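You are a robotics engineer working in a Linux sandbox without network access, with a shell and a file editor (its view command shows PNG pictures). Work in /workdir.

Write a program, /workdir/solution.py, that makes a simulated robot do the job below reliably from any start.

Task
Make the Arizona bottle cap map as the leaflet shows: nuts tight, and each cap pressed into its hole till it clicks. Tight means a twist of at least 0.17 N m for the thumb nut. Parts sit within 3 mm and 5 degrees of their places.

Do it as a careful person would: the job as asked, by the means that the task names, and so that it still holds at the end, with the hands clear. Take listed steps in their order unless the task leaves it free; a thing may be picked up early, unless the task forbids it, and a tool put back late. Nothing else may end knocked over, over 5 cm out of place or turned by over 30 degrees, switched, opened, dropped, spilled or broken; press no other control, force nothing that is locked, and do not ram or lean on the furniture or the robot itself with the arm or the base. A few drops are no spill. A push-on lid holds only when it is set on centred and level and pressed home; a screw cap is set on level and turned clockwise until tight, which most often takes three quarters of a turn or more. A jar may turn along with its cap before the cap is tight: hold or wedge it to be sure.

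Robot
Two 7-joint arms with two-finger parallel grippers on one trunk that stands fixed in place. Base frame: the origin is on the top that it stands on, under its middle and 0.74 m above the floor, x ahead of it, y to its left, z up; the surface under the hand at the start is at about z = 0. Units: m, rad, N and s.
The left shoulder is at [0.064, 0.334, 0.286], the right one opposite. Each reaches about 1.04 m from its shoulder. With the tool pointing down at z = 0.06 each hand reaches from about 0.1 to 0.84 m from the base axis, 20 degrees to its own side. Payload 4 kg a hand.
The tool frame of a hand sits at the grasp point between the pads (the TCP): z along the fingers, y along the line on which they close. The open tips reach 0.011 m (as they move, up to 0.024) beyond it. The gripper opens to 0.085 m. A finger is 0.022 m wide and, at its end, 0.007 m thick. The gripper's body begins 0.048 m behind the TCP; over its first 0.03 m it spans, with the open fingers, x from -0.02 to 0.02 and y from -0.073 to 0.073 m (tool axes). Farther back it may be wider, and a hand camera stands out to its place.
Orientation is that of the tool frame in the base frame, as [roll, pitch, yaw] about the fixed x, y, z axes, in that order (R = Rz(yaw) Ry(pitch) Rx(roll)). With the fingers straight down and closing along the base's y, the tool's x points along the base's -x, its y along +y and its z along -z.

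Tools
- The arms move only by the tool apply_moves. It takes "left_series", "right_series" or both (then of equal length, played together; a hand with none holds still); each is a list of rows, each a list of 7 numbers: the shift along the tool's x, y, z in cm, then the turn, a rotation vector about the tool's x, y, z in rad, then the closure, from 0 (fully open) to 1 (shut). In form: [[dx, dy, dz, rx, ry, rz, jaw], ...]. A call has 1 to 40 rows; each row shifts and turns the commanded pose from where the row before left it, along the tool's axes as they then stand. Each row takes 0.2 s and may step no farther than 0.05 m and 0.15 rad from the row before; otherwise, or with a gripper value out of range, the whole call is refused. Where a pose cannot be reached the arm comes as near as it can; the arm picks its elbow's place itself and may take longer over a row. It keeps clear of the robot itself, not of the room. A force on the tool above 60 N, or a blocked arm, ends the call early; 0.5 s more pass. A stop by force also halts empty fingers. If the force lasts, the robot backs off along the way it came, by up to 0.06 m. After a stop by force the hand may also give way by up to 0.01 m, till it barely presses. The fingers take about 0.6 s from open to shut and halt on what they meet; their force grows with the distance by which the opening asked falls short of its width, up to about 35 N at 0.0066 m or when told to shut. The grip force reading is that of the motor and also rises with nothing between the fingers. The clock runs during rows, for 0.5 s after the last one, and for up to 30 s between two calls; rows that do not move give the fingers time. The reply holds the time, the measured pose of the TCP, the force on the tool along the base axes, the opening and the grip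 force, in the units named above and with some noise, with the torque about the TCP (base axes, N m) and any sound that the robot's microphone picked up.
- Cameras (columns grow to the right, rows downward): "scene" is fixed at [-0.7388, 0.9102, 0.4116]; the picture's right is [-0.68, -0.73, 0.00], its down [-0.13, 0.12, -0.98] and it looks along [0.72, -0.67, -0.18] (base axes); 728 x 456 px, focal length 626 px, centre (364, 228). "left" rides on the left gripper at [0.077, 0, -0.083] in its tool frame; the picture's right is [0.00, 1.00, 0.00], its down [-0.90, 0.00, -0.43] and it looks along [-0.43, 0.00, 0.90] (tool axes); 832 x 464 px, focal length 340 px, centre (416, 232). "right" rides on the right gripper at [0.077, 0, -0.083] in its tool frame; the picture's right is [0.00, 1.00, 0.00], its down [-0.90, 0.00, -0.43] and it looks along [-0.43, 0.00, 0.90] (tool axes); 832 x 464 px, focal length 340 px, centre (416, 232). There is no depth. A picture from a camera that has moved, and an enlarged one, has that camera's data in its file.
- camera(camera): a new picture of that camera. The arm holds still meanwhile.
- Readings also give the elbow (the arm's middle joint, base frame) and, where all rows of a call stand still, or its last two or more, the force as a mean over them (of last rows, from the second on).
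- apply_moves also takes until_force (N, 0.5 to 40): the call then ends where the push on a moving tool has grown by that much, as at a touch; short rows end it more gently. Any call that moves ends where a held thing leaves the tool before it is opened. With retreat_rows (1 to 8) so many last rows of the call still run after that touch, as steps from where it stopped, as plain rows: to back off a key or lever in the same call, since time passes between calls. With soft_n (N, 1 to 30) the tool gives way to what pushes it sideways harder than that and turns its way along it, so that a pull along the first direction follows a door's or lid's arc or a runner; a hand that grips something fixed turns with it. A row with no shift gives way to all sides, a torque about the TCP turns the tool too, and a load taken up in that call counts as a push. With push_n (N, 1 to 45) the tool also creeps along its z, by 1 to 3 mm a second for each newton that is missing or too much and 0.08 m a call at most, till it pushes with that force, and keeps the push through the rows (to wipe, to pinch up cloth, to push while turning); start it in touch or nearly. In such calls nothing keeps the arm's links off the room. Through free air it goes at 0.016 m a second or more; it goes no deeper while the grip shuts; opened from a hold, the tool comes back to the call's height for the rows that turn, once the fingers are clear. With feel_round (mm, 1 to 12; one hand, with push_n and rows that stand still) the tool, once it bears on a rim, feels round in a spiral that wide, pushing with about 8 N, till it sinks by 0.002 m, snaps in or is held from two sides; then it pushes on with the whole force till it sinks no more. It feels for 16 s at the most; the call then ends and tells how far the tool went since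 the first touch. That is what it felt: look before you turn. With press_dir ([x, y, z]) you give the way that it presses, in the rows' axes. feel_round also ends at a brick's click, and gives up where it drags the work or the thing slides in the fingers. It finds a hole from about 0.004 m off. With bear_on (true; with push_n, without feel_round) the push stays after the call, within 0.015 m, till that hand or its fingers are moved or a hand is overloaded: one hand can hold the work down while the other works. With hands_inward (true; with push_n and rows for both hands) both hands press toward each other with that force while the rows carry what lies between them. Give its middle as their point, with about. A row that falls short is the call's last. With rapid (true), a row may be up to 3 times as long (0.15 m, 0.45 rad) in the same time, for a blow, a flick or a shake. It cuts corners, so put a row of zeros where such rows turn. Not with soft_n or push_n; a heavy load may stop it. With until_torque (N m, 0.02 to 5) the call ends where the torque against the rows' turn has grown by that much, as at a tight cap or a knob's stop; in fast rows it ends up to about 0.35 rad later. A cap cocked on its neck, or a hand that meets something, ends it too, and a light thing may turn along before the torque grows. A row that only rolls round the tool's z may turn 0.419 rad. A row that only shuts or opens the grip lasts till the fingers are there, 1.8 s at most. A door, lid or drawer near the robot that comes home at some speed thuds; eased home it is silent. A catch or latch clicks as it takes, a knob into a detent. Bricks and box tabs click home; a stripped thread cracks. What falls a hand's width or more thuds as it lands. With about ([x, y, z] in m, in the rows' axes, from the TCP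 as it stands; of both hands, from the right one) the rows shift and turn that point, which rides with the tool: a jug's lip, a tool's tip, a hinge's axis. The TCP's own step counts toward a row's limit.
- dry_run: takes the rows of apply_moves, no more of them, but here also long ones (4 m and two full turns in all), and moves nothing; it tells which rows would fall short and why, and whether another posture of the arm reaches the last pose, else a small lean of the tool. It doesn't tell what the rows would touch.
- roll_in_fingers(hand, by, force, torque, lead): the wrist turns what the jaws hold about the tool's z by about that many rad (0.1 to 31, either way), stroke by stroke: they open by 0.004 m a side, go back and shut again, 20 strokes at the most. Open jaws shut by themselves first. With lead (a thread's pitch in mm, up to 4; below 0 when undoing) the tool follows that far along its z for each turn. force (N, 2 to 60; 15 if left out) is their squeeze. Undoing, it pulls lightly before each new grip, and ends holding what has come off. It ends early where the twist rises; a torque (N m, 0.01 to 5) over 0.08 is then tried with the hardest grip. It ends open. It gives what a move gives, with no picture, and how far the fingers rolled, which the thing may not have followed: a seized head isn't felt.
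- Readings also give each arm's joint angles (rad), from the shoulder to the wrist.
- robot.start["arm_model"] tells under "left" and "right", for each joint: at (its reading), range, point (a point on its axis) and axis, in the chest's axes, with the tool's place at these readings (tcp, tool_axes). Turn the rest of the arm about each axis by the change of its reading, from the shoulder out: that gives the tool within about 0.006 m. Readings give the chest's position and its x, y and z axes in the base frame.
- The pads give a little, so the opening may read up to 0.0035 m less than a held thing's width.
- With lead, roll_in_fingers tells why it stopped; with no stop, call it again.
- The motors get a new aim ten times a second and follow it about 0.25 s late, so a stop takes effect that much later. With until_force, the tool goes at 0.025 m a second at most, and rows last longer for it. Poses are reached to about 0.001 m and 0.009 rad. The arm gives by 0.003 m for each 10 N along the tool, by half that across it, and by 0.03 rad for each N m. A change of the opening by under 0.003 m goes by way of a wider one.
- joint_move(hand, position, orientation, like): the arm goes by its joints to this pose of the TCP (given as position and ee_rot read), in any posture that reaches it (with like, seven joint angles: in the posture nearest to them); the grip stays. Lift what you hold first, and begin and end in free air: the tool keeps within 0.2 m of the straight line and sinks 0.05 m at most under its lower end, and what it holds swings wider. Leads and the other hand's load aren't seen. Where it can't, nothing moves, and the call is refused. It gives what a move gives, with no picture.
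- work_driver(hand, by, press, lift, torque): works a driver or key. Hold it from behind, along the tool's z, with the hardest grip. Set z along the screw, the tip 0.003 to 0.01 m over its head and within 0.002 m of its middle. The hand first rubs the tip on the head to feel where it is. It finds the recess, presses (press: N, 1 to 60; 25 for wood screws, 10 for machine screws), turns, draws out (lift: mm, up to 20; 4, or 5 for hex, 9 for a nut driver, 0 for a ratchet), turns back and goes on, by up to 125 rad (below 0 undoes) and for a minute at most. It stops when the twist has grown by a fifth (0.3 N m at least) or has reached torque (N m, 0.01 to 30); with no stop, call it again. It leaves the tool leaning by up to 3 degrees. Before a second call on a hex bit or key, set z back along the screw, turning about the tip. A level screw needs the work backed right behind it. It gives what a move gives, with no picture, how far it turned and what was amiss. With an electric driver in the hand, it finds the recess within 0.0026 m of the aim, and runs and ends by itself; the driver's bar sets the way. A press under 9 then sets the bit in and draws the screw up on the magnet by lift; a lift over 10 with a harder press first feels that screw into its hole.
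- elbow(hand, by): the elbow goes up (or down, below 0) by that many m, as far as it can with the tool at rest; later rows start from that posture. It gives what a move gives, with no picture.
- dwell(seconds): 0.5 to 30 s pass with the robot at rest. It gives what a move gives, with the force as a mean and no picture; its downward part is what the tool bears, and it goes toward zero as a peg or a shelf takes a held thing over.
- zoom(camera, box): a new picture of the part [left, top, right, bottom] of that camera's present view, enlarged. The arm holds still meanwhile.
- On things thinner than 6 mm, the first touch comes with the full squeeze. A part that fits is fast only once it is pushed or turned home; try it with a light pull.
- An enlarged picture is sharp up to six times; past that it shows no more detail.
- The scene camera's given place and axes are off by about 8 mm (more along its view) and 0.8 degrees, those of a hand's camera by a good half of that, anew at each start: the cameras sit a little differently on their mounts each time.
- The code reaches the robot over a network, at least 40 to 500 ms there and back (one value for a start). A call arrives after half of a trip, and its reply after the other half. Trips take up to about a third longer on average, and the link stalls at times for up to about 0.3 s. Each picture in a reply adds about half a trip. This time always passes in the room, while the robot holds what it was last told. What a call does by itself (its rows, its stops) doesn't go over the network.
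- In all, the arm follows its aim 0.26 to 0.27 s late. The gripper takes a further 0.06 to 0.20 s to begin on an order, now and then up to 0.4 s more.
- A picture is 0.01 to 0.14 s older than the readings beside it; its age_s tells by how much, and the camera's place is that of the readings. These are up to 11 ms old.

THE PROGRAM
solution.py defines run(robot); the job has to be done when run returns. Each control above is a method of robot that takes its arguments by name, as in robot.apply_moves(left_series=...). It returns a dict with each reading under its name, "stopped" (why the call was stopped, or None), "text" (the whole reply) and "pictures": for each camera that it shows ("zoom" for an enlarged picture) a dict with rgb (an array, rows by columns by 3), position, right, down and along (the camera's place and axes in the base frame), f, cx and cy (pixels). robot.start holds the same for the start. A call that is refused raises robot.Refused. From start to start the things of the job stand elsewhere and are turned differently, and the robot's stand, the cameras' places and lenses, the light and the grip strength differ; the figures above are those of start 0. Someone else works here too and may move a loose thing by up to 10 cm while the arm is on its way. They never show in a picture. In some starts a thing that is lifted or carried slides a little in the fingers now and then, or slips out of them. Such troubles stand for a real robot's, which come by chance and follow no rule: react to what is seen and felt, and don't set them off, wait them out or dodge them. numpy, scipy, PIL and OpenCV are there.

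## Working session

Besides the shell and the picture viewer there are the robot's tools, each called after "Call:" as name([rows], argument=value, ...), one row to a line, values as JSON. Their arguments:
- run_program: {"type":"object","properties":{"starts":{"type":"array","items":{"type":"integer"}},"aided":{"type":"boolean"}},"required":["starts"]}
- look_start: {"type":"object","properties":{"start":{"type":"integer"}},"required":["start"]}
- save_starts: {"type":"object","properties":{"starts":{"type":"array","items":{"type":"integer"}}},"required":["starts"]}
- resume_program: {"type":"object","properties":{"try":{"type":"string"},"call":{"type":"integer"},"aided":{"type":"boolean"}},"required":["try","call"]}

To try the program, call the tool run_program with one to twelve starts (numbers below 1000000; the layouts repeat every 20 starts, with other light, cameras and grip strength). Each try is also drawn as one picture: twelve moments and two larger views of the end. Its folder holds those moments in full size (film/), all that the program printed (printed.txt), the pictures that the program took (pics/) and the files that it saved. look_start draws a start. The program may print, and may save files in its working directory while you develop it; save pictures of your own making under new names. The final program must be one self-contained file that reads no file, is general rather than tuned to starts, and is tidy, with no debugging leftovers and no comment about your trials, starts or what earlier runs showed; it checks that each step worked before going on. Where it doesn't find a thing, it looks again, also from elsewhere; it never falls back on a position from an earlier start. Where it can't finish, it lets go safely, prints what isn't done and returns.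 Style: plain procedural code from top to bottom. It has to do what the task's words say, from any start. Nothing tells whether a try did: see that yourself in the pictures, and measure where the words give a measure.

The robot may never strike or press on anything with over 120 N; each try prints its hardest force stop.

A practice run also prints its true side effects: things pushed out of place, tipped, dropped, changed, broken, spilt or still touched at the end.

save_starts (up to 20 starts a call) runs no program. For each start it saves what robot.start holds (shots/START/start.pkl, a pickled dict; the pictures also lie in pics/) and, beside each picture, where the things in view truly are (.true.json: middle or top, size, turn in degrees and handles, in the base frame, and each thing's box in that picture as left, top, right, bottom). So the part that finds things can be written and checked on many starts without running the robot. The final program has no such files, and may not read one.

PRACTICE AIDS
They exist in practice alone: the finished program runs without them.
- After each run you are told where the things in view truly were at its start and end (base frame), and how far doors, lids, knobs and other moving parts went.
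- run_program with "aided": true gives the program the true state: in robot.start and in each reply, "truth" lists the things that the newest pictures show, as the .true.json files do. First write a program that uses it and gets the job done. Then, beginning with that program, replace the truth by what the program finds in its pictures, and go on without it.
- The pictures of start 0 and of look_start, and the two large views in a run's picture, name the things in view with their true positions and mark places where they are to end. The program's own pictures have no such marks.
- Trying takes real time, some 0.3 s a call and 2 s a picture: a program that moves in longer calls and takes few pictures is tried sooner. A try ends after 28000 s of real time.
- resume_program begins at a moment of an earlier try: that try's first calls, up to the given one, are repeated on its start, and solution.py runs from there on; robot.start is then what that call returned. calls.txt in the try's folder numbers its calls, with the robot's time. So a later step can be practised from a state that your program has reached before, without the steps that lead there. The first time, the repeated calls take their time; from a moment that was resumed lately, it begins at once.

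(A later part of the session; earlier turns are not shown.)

```bash
cd /workdir && cat src/l_hold.py src/m_steps.py
```

```text
# ---------------------------------------------------------------- taking and holding parts

def go_above(plan):
    make_room(plan["hand"])
    if not world["held"]:
        set_jaws(plan["hand"], plan["opening"])
    travel(plan["hand"], plan["above"])


def hold(hand, name, centre, turn, balls):
    """Note where a thing sits in the hand; balls (x, y, z, radius) cover it in its own frame."""
    tcp, tool = pose_of(hand)
    centre, turn = (centre - tcp) @ tool, tool.T @ turn
    world["held"] = {"hand": hand, "name": name, "centre": centre, "turn": turn,
                     "balls": [(*(centre + turn @ ball[:3]), ball[3]) for ball in np.array(balls, float)]}


def let_go(hand, opening, height=HOVER):
    world["held"] = None
    set_jaws(hand, opening)
    lift(hand, height)


def forget(part):
    world["loose"] = [other for other in world["loose"] if other is not part]


def look_again(hand, part):
    """See a part anew from above it, and return it as it is now, or None where it has gone."""
    forget(part)
    seen = identify(snap(hand, part["centre"], 0.085), part["centre"], 0.022, [part["name"]], part)
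    if seen and (seen["score"] > SURE_SCORE[part["kind"]] or is_same(seen, part)):
        world["loose"].append(seen)
        return seen
    return None


def pick(part, plan):
    """Go down around a part, grip it and lift it. Tells whether the hand has it."""
    hand, tcp, tool, kind = plan["hand"], plan["tcp"], plan["tool"], part["kind"]
    settle(hand, tcp + 0.022 * UP, tool)
    if slide(hand, tcp, tool, step=0.003, until_force=4)["stopped"] and pose_of(hand)[0][2] > tcp[2] + 0.002:
        lift(hand, HOVER - 0.01)
        return False
    settle(hand, tcp, tool)
    set_jaws(hand, SKIRT_SQUEEZE if plan["skirt"] else RIM_SQUEEZE if kind == "cap" else 0.0)
    if plan["skirt"]:
        lift(hand, 0.005, step=0.00025)
    least, most = (-0.0062, -0.003) if plan["skirt"] else (-0.0016 if kind == "cap" else -0.003, 0.0032)
    if is_empty(hand) or not least < reading(hand, "gripper_width") - 2 * SIZE[kind][0] < most:
        let_go(hand, plan["opening"])
        return False
    forget(part)
    at, tool = pose_of(hand)
    across, centre = tool[:, 1], part["centre"] + 0.003 * plan["skirt"] * UP
    hold(hand, part["name"], centre + across * ((at - centre) @ across),
         with_axis(unit(part["axis"] - across * (part["axis"] @ across))), [(0, 0, 0, SIZE[kind][0] + 0.002)])
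    try:
        lift(hand, 0.012, step=0.003)
    except Trouble:
        world["lost at"].pop()
        world["loose"].append(part)
        let_go(hand, plan["opening"], HOVER - 0.012)
        return False
    lift(hand, HOVER - 0.012)
    return True


def refit_held():
    """See how the part sits between the fingers, since it may have slid."""
    held = world["held"]
    tcp, tool = pose_of(held["hand"])
    view = in_tool_frame(snap(held["hand"], tcp + tool @ held["centre"], 0.055))
    outline, slack = part_outline(kind_of(held["name"])), np.array([0.001, 0.0004, 0.001, 0.02, 0.06, 1e-4])
    fits = []
    for sunk, tipped in ((0, 0), (0.004, 0), (0, 0.4), (0, -0.4), (0.004, 0.4), (0.004, -0.4)):
        centre, turn, score = fit_outline([view], outline, held["centre"] - sunk * UP @ tool,
                                          Rotation.from_rotvec([0, tipped, 0]).as_matrix() @ held["turn"], slack, (0.003, 0.0015, 0.0008))
        fits.append((score - 0.04 * bool(sunk or tipped), centre, turn))
    score, centre, turn = max(fits, key=lambda fit: fit[0])
    if score > 0.25:
        held.update(centre=centre, turn=turn)


def set_down(seat):
    """Set the held part down so that it can be taken anew."""
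    refit_held()
    plan = plan_set_down(seat)
    go_above(plan)
    settle(plan["hand"], plan["tcp"] + 0.014 * UP, plan["tool"])
    slide(plan["hand"], plan["tcp"] - 0.0015 * UP, plan["tool"], step=0.0015, until_force=3)
    world["loose"].append(plan["part"])
    let_go(plan["hand"], plan["opening"])


def fetch(name, seat):
    """Get a part into a hand that can put it on its seat, setting it down on the way where one grip cannot do both."""
    unseen = None
    for tries in range(16):
        find_missing(name)
        plan = best_grip(name, seat, 0.15 * tries)
        thought = plan["part"]
        if np.isinf(plan["cost"]):
            forget(thought)
            world["lost at"].append(thought["centre"])
            continue
        go_above(plan)
        part = look_again(plan["hand"], thought)
        if part is None and unseen and is_same(thought, unseen):
            part = thought
            world["loose"].append(part)
        if part is None:
            unseen = thought
            world["lost at"].append(thought["centre"])
        elif is_same(part, thought) and pick(part, dict(plan, tcp=plan["tcp"] + part["centre"] - thought["centre"])):
            if plan["direct"]:
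                return plan["hand"]
            set_down(seat)
    raise Trouble(f"no {name} part could be picked up")


def lower(seat, height, force, most_change):
    """Lower the held part upright from a height onto its seat, and tell how far above the seat it stopped."""
    held = world["held"]
    hand, (_, tool) = held["hand"], pose_of(held["hand"])
    side, lean = side_of(tool), lean_of(tool)
    settle(hand, seat + height * UP - tool @ held["centre"], tool)
    refit_held()
    if abs(held_lean() - lean) > most_change:
        raise Trouble(f"the {held['name']} part sits aslant in the fingers")
    tool = tool_axes(side, held_lean())
    tcp = seat - tool @ held["centre"]
    settle(hand, tcp + height * UP, tool)
    slide(hand, tcp - 0.003 * UP, tool, step=0.001, until_force=force)
    return pose_of(hand)[0][2] - tcp[2]


# ---------------------------------------------------------------- the steps of the leaflet

def mark_fitted(name, place):
    world["fitted"].append((name, place))
    world.update({"clicked": False, "lost at": []})
    set_map(world["map"])


def find_stud(hand, place):
    """Shift the map by where a close picture shows one of its studs."""
    top = placed(world["map"], STUDS[place], STUD_TOP)
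    centre, _, score = fit_outline([snap(hand, top - 0.005 * UP, 0.04)], lambda eye: bare_stud(eye, place), top, np.eye(3),
                                   np.array([0.003, 0.003, 1e-6, 1e-6, 1e-6, 1e-6]), (0.003, 0.0015, 0.0008, 0.0005))
    if score < 0.2:
        raise Trouble("a stud is not where it was")
    set_map(world["map"] + [*(centre - top)[:2], 0])


def follow_map(hand):
    """Correct the map's pose by the cutout's holes in the hand's picture."""
    pose, score = fit_board([snap(hand)], cutout_outline, world["map"], MAP_TOP)
    if score < 0.2:
        raise Trouble("the map is not where it was")
    set_map(pose)


def seen_on_seat(view, name, place):
    """The part as a close picture shows it level on its seat, or None. A nut may still be high on its stud."""
    seat = seat_of(name, place)
    heights = (0, 0.0035, 0.007) if name == "nut" else (0,)
    part = max((fit_part([view], kind_of(name), seat + height * UP, UP) for height in heights), key=lambda fit: fit["score"])
    near = np.linalg.norm((part["centre"] - seat)[:2]) < 0.005
    return part if near and part["score"] > 0.3 and not is_empty_hole(view, part) else None


def fell_on_seat(name, place):
    """A part that has gone astray, where it lies on its very seat, or None."""
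    return seen_on_seat(close_up(seat_of(name, place), 0.06), name, place) if name in missing() else None


def fit_spacer(name, place):
    if not fell_on_seat(name, place):
        hand = fetch(name, seat_of(name, place))
        go_above(plan_put(seat_of(name, place)))
        find_stud(hand, place)
        if lower(seat_of(name, place), 0.034, 5, 0.2) > 0.003:
            raise Trouble("the spacer does not slide down its stud")
        let_go(hand, 0.028, 0.05)
        if not seen_on_seat(snap(hand, seat_of(name, place)), name, place):
            world["lost at"].append(seat_of(name, place))
            raise Trouble("the spacer is not on its stud")
    mark_fitted(name, place)


def plan_cutout():
    """A hand, and two holes for its fingers, that serve both where the cutout lies and on the map."""
    centre, turn = world["cutout"]
    plans = []
    for hand in HANDS:
        for first, second in [pair[::order] for pair in HOLE_PAIRS for order in (1, -1)]:
            line = HOLES[second] - HOLES[first]
            apart, tool = np.linalg.norm(line), tool_axes(np.arctan2(line[1], line[0]) + np.pi / 2)
            tcp = np.append(HOLES[first] + line / 2, tip_reach(apart - 0.0094))
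            at = centre + turn @ tcp
            take = cheapest(hand, np.array([[*at[:2], max(at[2], support(at) + tcp[2]) + 0.004]]), (turn @ tool)[None], apart - 0.0094, apart - 0.0094)
            put = cheapest(hand, placed(world["map"], tcp[None, :2], STUD_TOP + tcp[2]), (about_z(world["map"][2]) @ tool)[None], apart, apart)
            plans.append(dict(take, cost=take["cost"] + put["cost"] + 0.3 * (apart < 0.05), grip=(tcp, tool), put=put))
    best = min(plans, key=lambda plan: plan["cost"])
    if np.isinf(best["cost"]):
        raise Trouble("no hand can carry the cutout to the plaque")
    return best


def take_cutout(plan):
    """Put the fingers through two holes, pinch the wood between them and lift the cutout."""
    hand, opening = plan["hand"], plan["opening"]
    go_above(plan)
    centre, turn, score = fit_cutout(snap(hand), *world["cutout"], (0.004, 0.002, 0.001))
    if score < 0.3:
        raise Trouble("the cutout is not where it was")
    tcp, tool = centre + turn @ plan["grip"][0], turn @ plan["grip"][1]
    settle(hand, tcp - 0.007 * tool[:, 2], tool)
    slide(hand, tcp + 0.0062 * tool[:, 2], tool, step=0.001, until_force=3)
    if (pose_of(hand)[0] - tcp) @ tool[:, 2] < 0.004:
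        raise Trouble("the fingers do not go into the cutout's holes")
    set_jaws(hand, opening - 0.004)
    slide(hand, tcp + 0.011 * tool[:, 2], tool, step=0.001, until_force=3)
    set_jaws(hand, 0.0)
    if abs(reading(hand, "gripper_width") - (opening - 0.0075)) > 0.005:
        let_go(hand, opening)
        raise Trouble("the fingers do not hold the cutout")
    hold(hand, "cutout", centre, turn, [(x, y, 0, 0.016) for x in np.linspace(-0.085, 0.085, 7) for y in np.linspace(-0.104, 0.104, 8)])
    slide(hand, np.array([*tcp[:2], max(centre[2] + 0.045, 0.095) + plan["grip"][0][2]]), about_z(flat_pose(centre, turn)[2]) @ plan["grip"][1], step=0.008)
    del world["blocks"]["cutout"]


def lower_cutout(pose, top, height):
    """Lower the held cutout level to a pose, and tell how far above it stopped."""
    held = world["held"]
    hand = held["hand"]
    for look in (True, False):
        tool = about_z(pose[2]) @ held["turn"].T
        tcp = np.append(pose[:2], top) - tool @ held["centre"]
        settle(hand, tcp + height * UP, tool)
        if look:
            centre, turn, score = fit_cutout(in_tool_frame(snap(hand)), held["centre"], held["turn"], (0.004, 0.002, 0.001))
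            held.update({"centre": centre, "turn": turn} if score > 0.3 else {})
    slide(hand, tcp - 0.004 * UP, tool, step=0.001, until_force=6)
    return pose_of(hand)[0][2] - tcp[2]


def fit_cutout_on_studs(name, place):
    locate_map()
    locate_cutout()
    plan = plan_cutout()
    hand = plan["hand"]
    try:
        take_cutout(plan)
        travel(hand, plan["put"]["above"])
        if lower_cutout(world["map"], MAP_TOP, 0.025) > 0.003:
            lift(hand, HOVER - 0.015)
            travel(hand, plan["above"])
            pose = world["blocks"]["rest"][0]
            lower_cutout(pose, CUTOUT_TOP_ON_REST, 0.025)
            let_go(hand, plan["opening"] - 0.001)
            set_cutout(np.append(pose[:2], CUTOUT_TOP_ON_REST), about_z(pose[2]))
            raise Trouble("the cutout does not go onto the studs")
    finally:
        if world["lost at"] and "cutout" not in world["blocks"]:
            set_cutout(np.append(world["lost at"].pop()[:2], STUD_TOP), world["cutout"][1])
    let_go(hand, plan["opening"] - 0.001, 0.09)
    centre, turn, score = fit_cutout(snap(hand), np.append(world["map"][:2], MAP_TOP), about_z(world["map"][2]), (0.004, 0.002, 0.001))
    set_cutout(centre, turn)
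    if score < 0.3 or abs(centre[2] - MAP_TOP) > 0.003 or turn[2, 2] < 0.999:
        raise Trouble("the cutout does not lie flat on the spacers")
    mark_fitted(name, place)


def roll(hand, angle, step, sink, **options):
    """Roll the tool clockwise about its z, sinking as it does."""
    count = int(abs(angle) / step) + 1
    return play(hand, [[0, 0, sink / count, 0, 0, angle / count]] * count, **options)


def twist(hand, opening, angle, step, torque):
    """One stroke on the nut between the fingers: grip, roll, let go and roll back. Tells whether it met that torque."""
    _, start = pose_of(hand)
    set_jaws(hand, opening)
    if reading(hand, "gripper_width") < NUT_WIDTH - 0.0018:
        raise Trouble("the nut is not between the fingers")
    stopped = roll(hand, angle, step, angle * THREAD_PITCH / (2 * np.pi), until_torque=torque)["stopped"]
    set_jaws(hand, NUT_WIDTH + 0.009)
    tcp, tool = pose_of(hand)
    rolled = angle / 2 + wrap(Rotation.from_matrix(start.T @ tool).as_rotvec()[2] - angle / 2)
    roll(hand, -rolled, 0.41, tcp[2] - NUT_GRIP_HEIGHT)
    return "torque" in (stopped or "")


def screw_down(hand, stroke):
    """Run the nut down its stud with a moderate grip, then tighten it slowly with the hardest, to well past what is asked."""
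    set_jaws(hand, 0.0)
    moderate = NUT_WIDTH - 0.0066 * min(1, RUNNING_SQUEEZE / max(reading(hand, "grasp_force"), 1))
    for count in range(int(75 / stroke)):
        seated = twist(hand, moderate, stroke, 0.3, 0.11) or count * stroke > 45
        if seated and twist(hand, 0.0, 0.8, 0.025, TIGHT):
            if not twist(hand, 0.0, 0.8, 0.025, TIGHT + 0.1):
                twist(hand, 0.0, 0.8, 0.025, TIGHT + 0.1)
            return
    raise Trouble("the nut does not get tight")


def touch(hand, point, force):
    """Press the shut finger tips down on a point, and tell the height at which they meet that force."""
    tool, tcp = tool_axes(side_of(pose_of(hand)[1])), point + tip_reach(0) * UP
    set_jaws(hand, 0.0)
    settle(hand, tcp + 0.008 * UP, tool)
    slide(hand, tcp - (0.003 + 0.0004 * force) * UP, tool, step=0.001, until_force=force)
    return pose_of(hand)[0][2] - tip_reach(0)


def fit_nut(name, place):
    on_stud = fell_on_seat(name, place)
    plan = plan_above(name, seat_of(name, place), HANDS if on_stud else [fetch(name, seat_of(name, place))])
    hand, (above, stroke) = plan["hand"], plan_roll(plan)
    go_above(dict(plan, above=above))
    follow_map(hand)
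    if on_stud:
        tcp, tool = np.append(seat_of(name, place)[:2], NUT_GRIP_HEIGHT), tool_axes(side_of(pose_of(hand)[1]))
        settle(hand, tcp + 0.025 * UP, tool)
        slide(hand, tcp, tool, step=0.003, until_force=4)
    else:
        find_stud(hand, place)
        if lower(seat_of(name, place), 0.017, 4, 0.1) > 0.0078:
            raise Trouble("the nut does not go onto its stud")
    world["held"] = None
    world["lost at"].append(seat_of(name, place))
    screw_down(hand, stroke)
    let_go(hand, 0.036, 0.05)
    follow_map(hand)
    top = seat_of(name, place) + SIZE[name][1] / 2 * UP
    if abs(touch(hand, top, 3) - top[2]) > 0.0015:
        raise Trouble("the nut is not screwed down")
    lift(hand, 0.05)
    mark_fitted(name, place)


def press_home(hand, cap, place):
    """Press a cap into its hole till it clicks, first drawing it there if it lies on the hole's edge."""
    top = seat_of("cap", place) + SIZE["cap"][1] / 2 * UP
    off = (cap["centre"] - top) * [1, 1, 0]
    if np.linalg.norm(off) > 0.0018:
        touch(hand, top + off + 0.001 * UP, 2)
        slide(hand, pose_of(hand)[0] - off, step=0.001)
        lift(hand, 0.008)
    for force in (18, 30):
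        height = touch(hand, top, force)
        if world["clicked"]:
            break
    lift(hand, 0.05)
    if not world["clicked"] and not top[2] - 0.0015 < height < top[2] - 0.0002:
        raise Trouble("the cap does not go home in its hole")


def fit_cap(name, place):
    hand = None
    if not fell_on_seat(name, place):
        hand = fetch(name, seat_of(name, place))
        go_above(plan_put(seat_of(name, place)))
        follow_map(hand)
        world["clicked"] = False
        lower(seat_of(name, place), 0.018, 2, 0.3)
        world["lost at"].append(seat_of(name, place))
        let_go(hand, 0.038, 0.035)
    if hand is None or abs(lean_of(pose_of(hand)[1])) > 0.1:
        plan = plan_above("cap", seat_of(name, place))
        hand = plan["hand"]
        go_above(plan)
        follow_map(hand)
    cap = seen_on_seat(snap(hand, seat_of(name, place)), name, place)
    if not cap:
        raise Trouble("the cap does not lie in its hole")
    press_home(hand, cap, place)
    mark_fitted(name, place)
```

```bash
cd /workdir && cat src/j_stock.py src/k_plan.py src/y_begin.py src/z_main.py
```

```text
# ---------------------------------------------------------------- taking stock

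def missing():
    """The names of the parts that are neither fitted nor known to lie somewhere."""
    wanted = Counter(name for name, place in STEPS if (name, place) not in world["fitted"] and name != "cutout")
    return list(wanted - Counter(part["name"] for part in world["loose"]))


def calibrate(hand, views):
    """Add close views of the caps from four sides to those of a hand, and fit its camera's mount to them."""
    pose, _, _ = world["blocks"]["tray"]
    target = np.array([pose[0] + 0.03, pose[1] + 0.04 * (hand == "left"), CAP_TOP_ON_PEG])
    for side, lean in ((0, 0), (90, LENS_TILT), (180, 0), (-90, 0)):
        sides = np.radians(side + np.arange(-30, 31, 15))
        if np.isfinite(plan_look(hand, target, 0.2, sides, [lean])[1]):
            views.append(snap(look_at(target, 0.2, [hand], sides=sides, leans=[lean])))
    if not fit_mount(hand, [view for view in views if view["hand"] == hand]):
        raise Trouble(f"the {hand} camera could not be calibrated")


def list_caps(views):
    """Note the caps that stand on the tray's pegs, with the pegs and pins."""
    rings = np.vstack([rings_in(view) for view in views])
    pose, _, _ = world["blocks"]["tray"]
    world["loose"], world["posts"]["pegs"], world["posts"]["pins"] = [], [], []
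    for at in placed(pose, level_grid((-0.096, -0.124), (0.1, 0.13), (0.064, 0.062), 0)[..., :2].reshape(-1, 2), CAP_TOP_ON_PEG):
        near = rings[np.linalg.norm(rings - at, axis=1) < 0.012]
        if len(near) < 2:
            world["posts"]["pins"].append((at, 0.003, PEG_TOP))
            continue
        cap = {"kind": "cap", "centre": np.median(near, axis=0) - SIZE["cap"][1] / 2 * UP, "axis": UP}
        tones = [tone_of(view, cap) for view in views if in_sight(view, cap["centre"] + 0.016 * heading(SIDES)).all()]
        names = Counter(name_by_tone("cap", tone) for tone in sorted(tones, key=np.linalg.norm)[len(tones) // 2:])
        world["posts"]["pegs"].append((cap["centre"], PEG_RADIUS, PEG_TOP))
        world["loose"] += [dict(cap, name=name) for name, _ in names.most_common(1) if name]


def is_open(points):
    """Whether a part could lie at points and be seen there."""
    gaps = [from_room(points)] + [from_post(points, base, 0.045, 0.3) for base in world["bases"].values()]
    return np.minimum.reduce(gaps) > 0


def standing_out(views, count):
    """Places that stand out from their surroundings and that nothing known explains, the plainest first."""
    grid, odd = odd_spots(views, *AREA)
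    spots = grid[tuple(peaks(odd, 6, 0.06).T)]
    pose, half, _ = world["blocks"]["cutout"]
    holes = np.linalg.norm(spots[:, None, :2] - placed(pose, HOLES), axis=-1).min(1) < 0.018
    clutter = spots[:, 1] > max(pose[1], world["map"][1]) + 0.18
    return spots[is_open(spots) & ~is_taken(spots, 0.018) & ~holes & ~clutter][:count]


def second_look(part, view):
    """A doubtful part as a picture from another side shows it, or None where that does not bear it out."""
    way = view["at"] - part["centre"]
    choices = {"sides": np.arctan2(way[1], way[0]) + SIDES[4:-3], "leans": (0.0, 0.22)}
    if not can_look(part["centre"], 0.2, **choices):
        return None
    seen = identify(snap(look_at(part["centre"], 0.2, **choices), part["centre"], 0.07), part["centre"], 0.012, [part["name"]], part)
    sure = SURE_SCORE[part["kind"]]
    return seen if seen and (seen["score"] > sure or is_same(seen, part) and seen["score"] + part["score"] > 2 * sure - 0.1) else None


def inspect(spots, spread):
    """Look closely at places for the missing parts, taking first those that are in sight."""
    spots = list(spots)
    while spots and missing():
        spot = spots.pop(next((i for i, spot in enumerate(spots[:10]) if watcher(spot)), 0))
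        if spread < 0.02 and is_taken(spot, 0.014) or not (watcher(spot) or can_look(spot, 0.26)):
            continue
        view = close_up(spot, 2 * spread + 0.045)
        part = identify(view, spot, spread, missing())
        if part and part["score"] < SURE_SCORE[part["kind"]]:
            part = second_look(part, view)
        world["loose"] += [part] if part else []


def sweep(middle, reach):
    """Places that cover the surfaces within reach of a point, the nearest first."""
    spots = level_grid(middle[:2] - 0.72, middle[:2] + 0.72, 0.06, 0).reshape(-1, 3)
    spots[:, 2] = support(spots) + 0.006
    away = np.linalg.norm(spots[:, :2] - middle[:2], axis=1)
    inside = (spots[:, :2] > AREA[0]).all(1) & (spots[:, :2] < AREA[1]).all(1) & is_open(spots) & (away < reach)
    return spots[inside][np.argsort(away[inside])]


def find_missing(name):
    """Look for parts that have gone astray: close to where they went, then all over."""
    while world["lost at"]:
        spots = sweep(world["lost at"].pop(), 0.125)
        if missing() and len(spots):
            inspect(spots[:1], 0.045)
        if missing() and len(spots):
            inspect(standing_out([snap(look_at(spots[0], 0.3))], 8), 0.015)
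            inspect(spots[1:], 0.045)
        if missing():
            inspect(standing_out(overview(), 25), 0.015)
    if not any(part["name"] == name for part in world["loose"]):
        inspect(standing_out(overview(), 25), 0.015)
        inspect(sweep(world["blocks"]["tray"][0], 0.65), 0.045)
    if not any(part["name"] == name for part in world["loose"]):
        raise Missing(f"no {name} part is to be seen")


def survey():
    """Find the room, the boards and the parts, and calibrate both cameras."""
    rise()
    views = overview()
    for hand in HANDS:
        fit_mount(hand, [view for view in views if view["hand"] == hand])
    find_room(views)
    tray, _ = search_outline(views, polygon(rectangle(TRAY_HALF), 0.003), TRAY_TOP, *AREA, np.radians(np.arange(-45, 45, 1.5)))
    cutout, _ = search_cutout(views, CUTOUT_TOP_ON_REST)
    world["blocks"].update(tray=(tray, TRAY_HALF, TRAY_TOP), rest=(cutout, CUTOUT_HALF, CUTOUT_TOP_ON_REST - CUTOUT_THICKNESS))
    set_cutout(np.append(cutout[:2], CUTOUT_TOP_ON_REST), about_z(cutout[2]))
    set_map(search_map(views))
    for hand in HANDS:
        calibrate(hand, views)
    list_caps(views)
    inspect(standing_out(views[:len(OVERVIEW)], 25), 0.015)
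    locate_map()


# ---------------------------------------------------------------- planning grips

def rate(hand, tcp, tool, opening, closed, but=None, hover=HOVER):
    """The cost of working at each tool pose, coming down from above, and the posture to come from."""
    cost = np.full(len(tcp), np.inf)
    above = np.zeros((len(tcp), 7))
    balls = np.vstack([finger_balls(width) for width in (opening, (opening + closed) / 2, closed)])
    fingers = np.minimum(finger_clearance(tcp, tool, balls, but), finger_clearance(tcp + hover * UP, tool, balls, but))
    for swing in (0.0, 0.5, -0.5):
        tried = np.flatnonzero((fingers > 0.0005) & (cost > 0.8))
        if not len(tried):
            break
        total, gaps = 0, np.inf
        for height in (0, hover):
            joints, awkward = postures(hand, tcp[tried] + height * UP, tool[tried], swing)
            gaps = np.minimum(gaps, clearance(hand, joints, opening, REST[other_hand(hand)]))
            total = total + awkward / 2
        total = np.where(gaps > 0.004, total + 50 * np.maximum(0, 0.025 - gaps), np.inf)
        better = total < cost[tried]
        cost[tried[better]], above[tried[better]] = total[better], joints[better]
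    return cost + 400 * np.maximum(0, 0.002 - fingers), above


def cheapest(hand, tcp, tool, opening, closed, extra=0.0, but=None, hover=HOVER):
    """The best of several tool poses for one hand."""
    cost, above = rate(hand, tcp, tool, opening, closed, but, hover)
    cost = cost + extra + 0.06 * np.abs(above - joints_of(hand)).max(1)
    i = cost.argmin()
    return {"cost": cost[i], "hand": hand, "tcp": tcp[i], "tool": tool[i], "above": above[i],
            "opening": opening, "index": i}


def corner_poses(kind, corner, side, lean, sign):
    """Tool poses that bring a lower corner of the pads, the back one for a positive sign, to a point."""
    tool = tool_axes(side, lean)
    return corner + 0.011 * sign[:, None] * tool[:, :, 0] - tip_reach(2 * SIZE[kind][0]) * tool[:, :, 2], tool


def sides_of(part):
    axis = part["axis"]
    return SIDES if abs(axis[2]) > 0.97 else np.arctan2(axis[1], axis[0]) + np.array([0, np.pi])


def grips(part, leans):
    """Tool poses that take a part across its round side, and a cap across its rim."""
    kind, middle = part["kind"], part["centre"]
    side, lean = (v.ravel() for v in np.meshgrid(sides_of(part), leans))
    inset = np.sign(lean) * np.interp(np.abs(lean), [0.17, 0.45, 0.8, 1.05], [0.010, 0.005, 0, -0.003])
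    if kind == "cap":
        middle, depth = middle - SIZE[kind][1] / 2 * part["axis"], np.interp(np.abs(lean), [0, 0.26], [0.0031, 0.0053])
    else:
        depth = min(half_height(kind, part["axis"]) - TIPS_ABOVE_FOOT[kind], 0.007)
    return corner_poses(kind, middle - np.outer(depth, UP) - inset[:, None] * heading(side), side, lean, np.sign(lean))


def skirt_grips(cap):
    """Tool poses that take a cap whose rim lies on something: only the corners of the pads hold on its sloping skirt."""
    side, sign = (v.ravel() for v in np.meshgrid(sides_of(cap), (1, -1)))
    corner = cap["centre"] - 0.002 * cap["axis"] - 0.001 * sign[:, None] * heading(side)
    return corner_poses("cap", corner, side, sign * SKIRT_LEAN - np.arcsin(heading(side) @ cap["axis"]), sign)


def upright_lean(kind, axis):
    """The lean of the tool at which a part stands upright, for its axis in the tool frame. A spacer has no wrong end."""
    ends = 2 if kind == "spacer" else 1
    return wrap(ends * (np.arctan2(axis[..., 0], -axis[..., 2]) - LEAN_RANGE.mean())) / ends + LEAN_RANGE.mean()


def tilt_cost(tilt):
    """The cost of letting go of a part at a tilt; from beyond the last bound it would not fall upright."""
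    return 2 * np.maximum(0, np.abs(tilt) - 0.2) + 5 * (np.abs(tilt) > 1.17)


def plan_grip(hand, part, leans, onward, relay, whim=0.0):
    """The best grip on a part. onward is the cost of putting it on its seat at each lean, relay that of setting it down first."""
    kind, width = part["kind"], 2 * SIZE[part["kind"]][0]
    tcp, tool = grips(part, leans)
    plain = len(tcp)
    if kind == "cap" and part["axis"][2] > 0.8 and len(leans) > 1:
        tcp, tool = (np.concatenate(both) for both in zip((tcp, tool), skirt_grips(part)))
    needed = upright_lean(kind, part["axis"] @ tool)
    off = np.abs(needed[:, None] - leans)
    direct = np.where(off.min(1) < 0.1, onward[off.argmin(1)], np.inf)
    indirect = relay + tilt_cost(needed - np.clip(needed, *LEAN_RANGE))
    extra = (np.minimum(direct, indirect) + 0.8 * np.abs(lean_of(tool)) + 1.5 * (np.arange(len(tcp)) >= plain)
             + world["random"].uniform(0, whim, len(tcp)))
    plan = cheapest(hand, tcp, tool, width + 0.012, width, extra, part)
    return dict(plan, part=part, direct=(direct < indirect)[plan["index"]], skirt=plan["index"] >= plain)


def put_costs(hand, kind, seat, leans):
    """The cost of putting a part on its seat, for each lean of the tool. A nut is turned from straight above."""
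    width = 2 * SIZE[kind][0]
    tcp, tool = grips({"kind": kind, "centre": seat + 0.01 * (kind == "cap") * UP, "axis": UP}, leans)
    costs = rate(hand, tcp, tool, width + 0.008, width)[0].reshape(len(leans), -1).min(1)
    return np.where((leans == 0) | (kind != "nut"), costs + 0.15 * (not at_rest(other_hand(hand))), np.inf)


def held_lean():
    """The lean of the tool at which the held part stands upright."""
    lean = upright_lean(kind_of(world["held"]["name"]), world["held"]["turn"][:, 2])
    return lean if abs(lean) > 0.07 else 0.0


def lowest_of_hand(tool):
    """How far the hand reaches below the centre of the held part, for each of some tool axes."""
    held = world["held"]
    width = 2 * SIZE[kind_of(held["name"])][0]
    balls = np.vstack([finger_balls(width), hand_balls(width)])
    return -(carried(balls, -tool @ held["centre"], tool)[..., 2] - balls[:, 3]).min(1)


def plan_put(seat):
    """How to put the held part upright on its seat, or as near above it as the fingers allow."""
    held = world["held"]
    width, tool = 2 * SIZE[kind_of(held["name"])][0], tool_axes(SIDES, held_lean())
    short = np.maximum(0, support(seat) + 0.002 + lowest_of_hand(tool) - seat[2])
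    plan = cheapest(held["hand"], seat + np.outer(short, UP) - tool @ held["centre"], tool, width + 0.008, width)
    if np.isinf(plan["cost"]):
        raise Trouble(f"the {held['name']} part cannot be put in its place with this grip")
    return plan


def plan_above(kind, seat, hands=HANDS):
    """How to work on a part on its seat from straight above."""
    width = 2 * SIZE[kind][0]
    tcp = np.tile(seat + (tip_reach(width) + (0.002 if kind == "cap" else -0.002)) * UP, (len(SIDES), 1))
    plan = min((cheapest(hand, tcp, tool_axes(SIDES), width + 0.008, width) for hand in hands), key=lambda plan: plan["cost"])
    if np.isinf(plan["cost"]):
        raise Trouble(f"no hand can get above the {kind}'s place")
    return plan


def best_grip(name, seat, whim):
    """The plan for taking the next part: straight from above where that goes well, else with any lean."""
    parts = [part for part in world["loose"] if part["name"] == name]
    for leans in (LEANS[:1], LEANS):
        onward = {hand: put_costs(hand, kind_of(name), seat, leans) for hand in HANDS}
        relay = RELAY_COST + min(costs[0] for costs in onward.values())
        best = min((plan_grip(hand, part, leans, onward[hand], relay, whim) for part in parts for hand in HANDS), key=lambda plan: plan["cost"])
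        if best["cost"] < RELAY_COST - 0.5:
            break
    return best


def free_spots(on_pegs):
    """Clear and level places at the height of their floor, or the empty pegs."""
    if on_pegs:
        return [np.append(at[:2], top) for at, _, top in world["posts"]["pegs"] if not is_taken(at, 0.025)]
    spots = level_grid((0.14, -0.46), (0.52, world["map"][1] + 0.1), 0.015, 0).reshape(-1, 3)
    spots[:, 2] = support(spots)
    around = spots[:, None] + np.vstack([radius * heading(SIDES) for radius in (0.008, 0.016, 0.024, 0.032)]) + 0.005 * UP
    level = (support(around) == spots[:, 2:]).all(1) & (spots[:, 2] <= PLAQUE_TOP)
    return list(spots[level & (from_kit(around).min(1) > 0.004) & (from_room(spots) > 0.04)])


def plan_set_down(seat):
    """How to set the held part down as upright as may be, where it can be taken again for its seat."""
    held = world["held"]
    hand, kind, axis = held["hand"], kind_of(held["name"]), held["turn"][:, 2]
    needed, width = upright_lean(kind, axis), 2 * SIZE[kind][0]
    leans = np.clip(needed, *LEAN_RANGE) * (np.array([1, 0.9, 0.75, 0.55]) if abs(needed) > 0.4 else np.ones(1))
    side, lean = (v.ravel() for v in np.meshgrid(SIDES, leans))
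    tool = tool_axes(side, lean)
    feet = np.array([half_height(kind, turn @ axis) for turn in tool])
    clear = np.maximum(feet, 0.002 + lowest_of_hand(tool))
    onward = {name: put_costs(name, kind, seat, LEANS[:1]) for name in HANDS}
    plans = []
    for on_pegs in (True, False) if kind == "cap" and abs(needed) < 0.7 else (False,):
        heights = feet if on_pegs else clear
        spots = sorted(free_spots(on_pegs), key=lambda spot: np.linalg.norm(spot[:2] - [0.33, seat[1] - 0.15]))
        for spot in spots[::max(1, len(spots) // 20)]:
            tcp = spot + np.outer(heights, UP) - tool @ held["centre"]
            plan = cheapest(hand, tcp, tool, width + 0.01, width, tilt_cost(needed - lean) + 60 * (heights - feet))
            if np.isfinite(plan["cost"]):
                part = {"name": held["name"], "kind": kind, "centre": spot + half_height(kind, UP) * UP, "axis": UP}
                again = min(plan_grip(name, dict(part, centre=spot + 0.01 * UP), LEANS[:1], onward[name], 6)["cost"] for name in HANDS)
                away = np.linalg.norm(plan["tcp"] - pose_of(hand)[0])
                plans.append(dict(plan, part=part, cost=plan["cost"] + min(again, 6) + 2 * (not on_pegs) + 2 * away))
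    if not plans:
        raise Trouble(f"there is no room to set the {held['name']} part down")
    return min(plans, key=lambda plan: plan["cost"])


def plan_roll(plan):
    """The posture above a nut from which the hand can roll clockwise the farthest, and that angle."""
    hand = plan["hand"]
    joints = np.tile(postures(hand, plan["tcp"][None], plan["tool"][None], plan["above"][2])[0], (55, 1))
    _, axes, _, tool = forward(hand, joints[0])
    joints[:, 6] = np.linspace(-2.7, 2.7, 55) * np.sign(axes[0, 6] @ tool[0, :, 2])
    gaps = clearance(hand, joints, plan["opening"], REST[other_hand(hand)])
    _, first, last = max((min(gaps[first:last + 1].min(), 0.018) * 250 + 0.1 * (last - first) - 0.02 * abs(first + last - 54), first, last)
                         for first in range(55) for last in range(first + 8, min(first + 37, 55)))
    return np.append(plan["above"][:6], joints[first, 6]), 0.1 * (last - first)


def begin(robot):
    """Start with cautious guesses for the room, until it has been seen."""
    world.clear()
    world.update({"robot": robot, "reply": robot.start, "asked opening": dict.fromkeys(HANDS, FULL_OPEN),
                  "mount": {hand: np.zeros(6) for hand in HANDS}, "blocks": {}, "posts": {"pegs": [], "map": []},
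                  "loose": [], "held": None, "fitted": [], "lost at": [], "clicked": False, "random": np.random.default_rng(0),
                  "back wall": 0.635, "side wall": -0.47, "leaflet": (np.array([0.40, 0.05, 0.0]), 0.35)})
    world["bases"] = {hand: np.array(robot.start["arm_model"][hand]["point"][0][:2]) for hand in HANDS}


def rise():
    """Draw both hands up and back, clear of the work."""
    for hand in HANDS:
        x, y, z = pose_of(hand)[0]
        slide(hand, np.array([min(x, 0.42), max(y, -0.38), max(z, 0.35)]))


# ---------------------------------------------------------------- the job

def back_off(seat):
    """After trouble: raise the hands from the work, and set down a part that is still held."""
    for hand in HANDS:
        if pose_of(hand)[0][2] < 0.1:
            if not world["held"] and not is_empty(hand):
                set_jaws(hand, min(reading(hand, "gripper_width") + 0.008, FULL_OPEN))
            lift(hand, 0.05)
    if world["held"] and world["held"]["name"] != "cutout":
        set_down(seat)


def attempt(label, step, *arguments, recover=None, tries=10):
    """Do a step; where it goes wrong, recover and try anew."""
    for count in range(tries):
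        try:
            if count and recover:
                recover()
            return step(*arguments)
        except Missing:
            raise
        except Trouble as trouble:
            print(f"{label}: {trouble}")
    raise Trouble(f"{label} went wrong too often")


def assemble():
    """The leaflet's steps in their order; within one, the places farthest from the tray come first."""
    steps = {"spacer": fit_spacer, "cutout": fit_cutout_on_studs, "nut": fit_nut}
    for group in (("spacer",), ("cutout",), ("nut",), ("white", "red", "yellow"), ("blue",)):
        for name, place in sorted((step for step in STEPS if step[0] in group), key=lambda step: -seat_of(*step)[1]):
            attempt(f"{name} {place + 1}", steps.get(name, fit_cap), name, place,
                    recover=lambda: (back_off(seat_of(name, place)), locate_map()))


def withdraw():
    """Leave both hands empty and clear of the work."""
    back_off(np.array([0.33, 0.0, MAP_TOP]))
    for hand in HANDS:
        make_room(hand)


def run(robot):
    begin(robot)
    try:
        attempt("survey", survey, tries=3)
        assemble()
    except Trouble as trouble:
        print("Stopped:", trouble)
    try:
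        attempt("withdrawing", withdraw, tries=3)
    except Trouble as trouble:
        print("Stopped:", trouble)
    left = [f"{name} {place + 1}" for name, place in STEPS if (name, place) not in world["fitted"]]
    print("Not done: " + ", ".join(left) if left else "The map is finished.")
```

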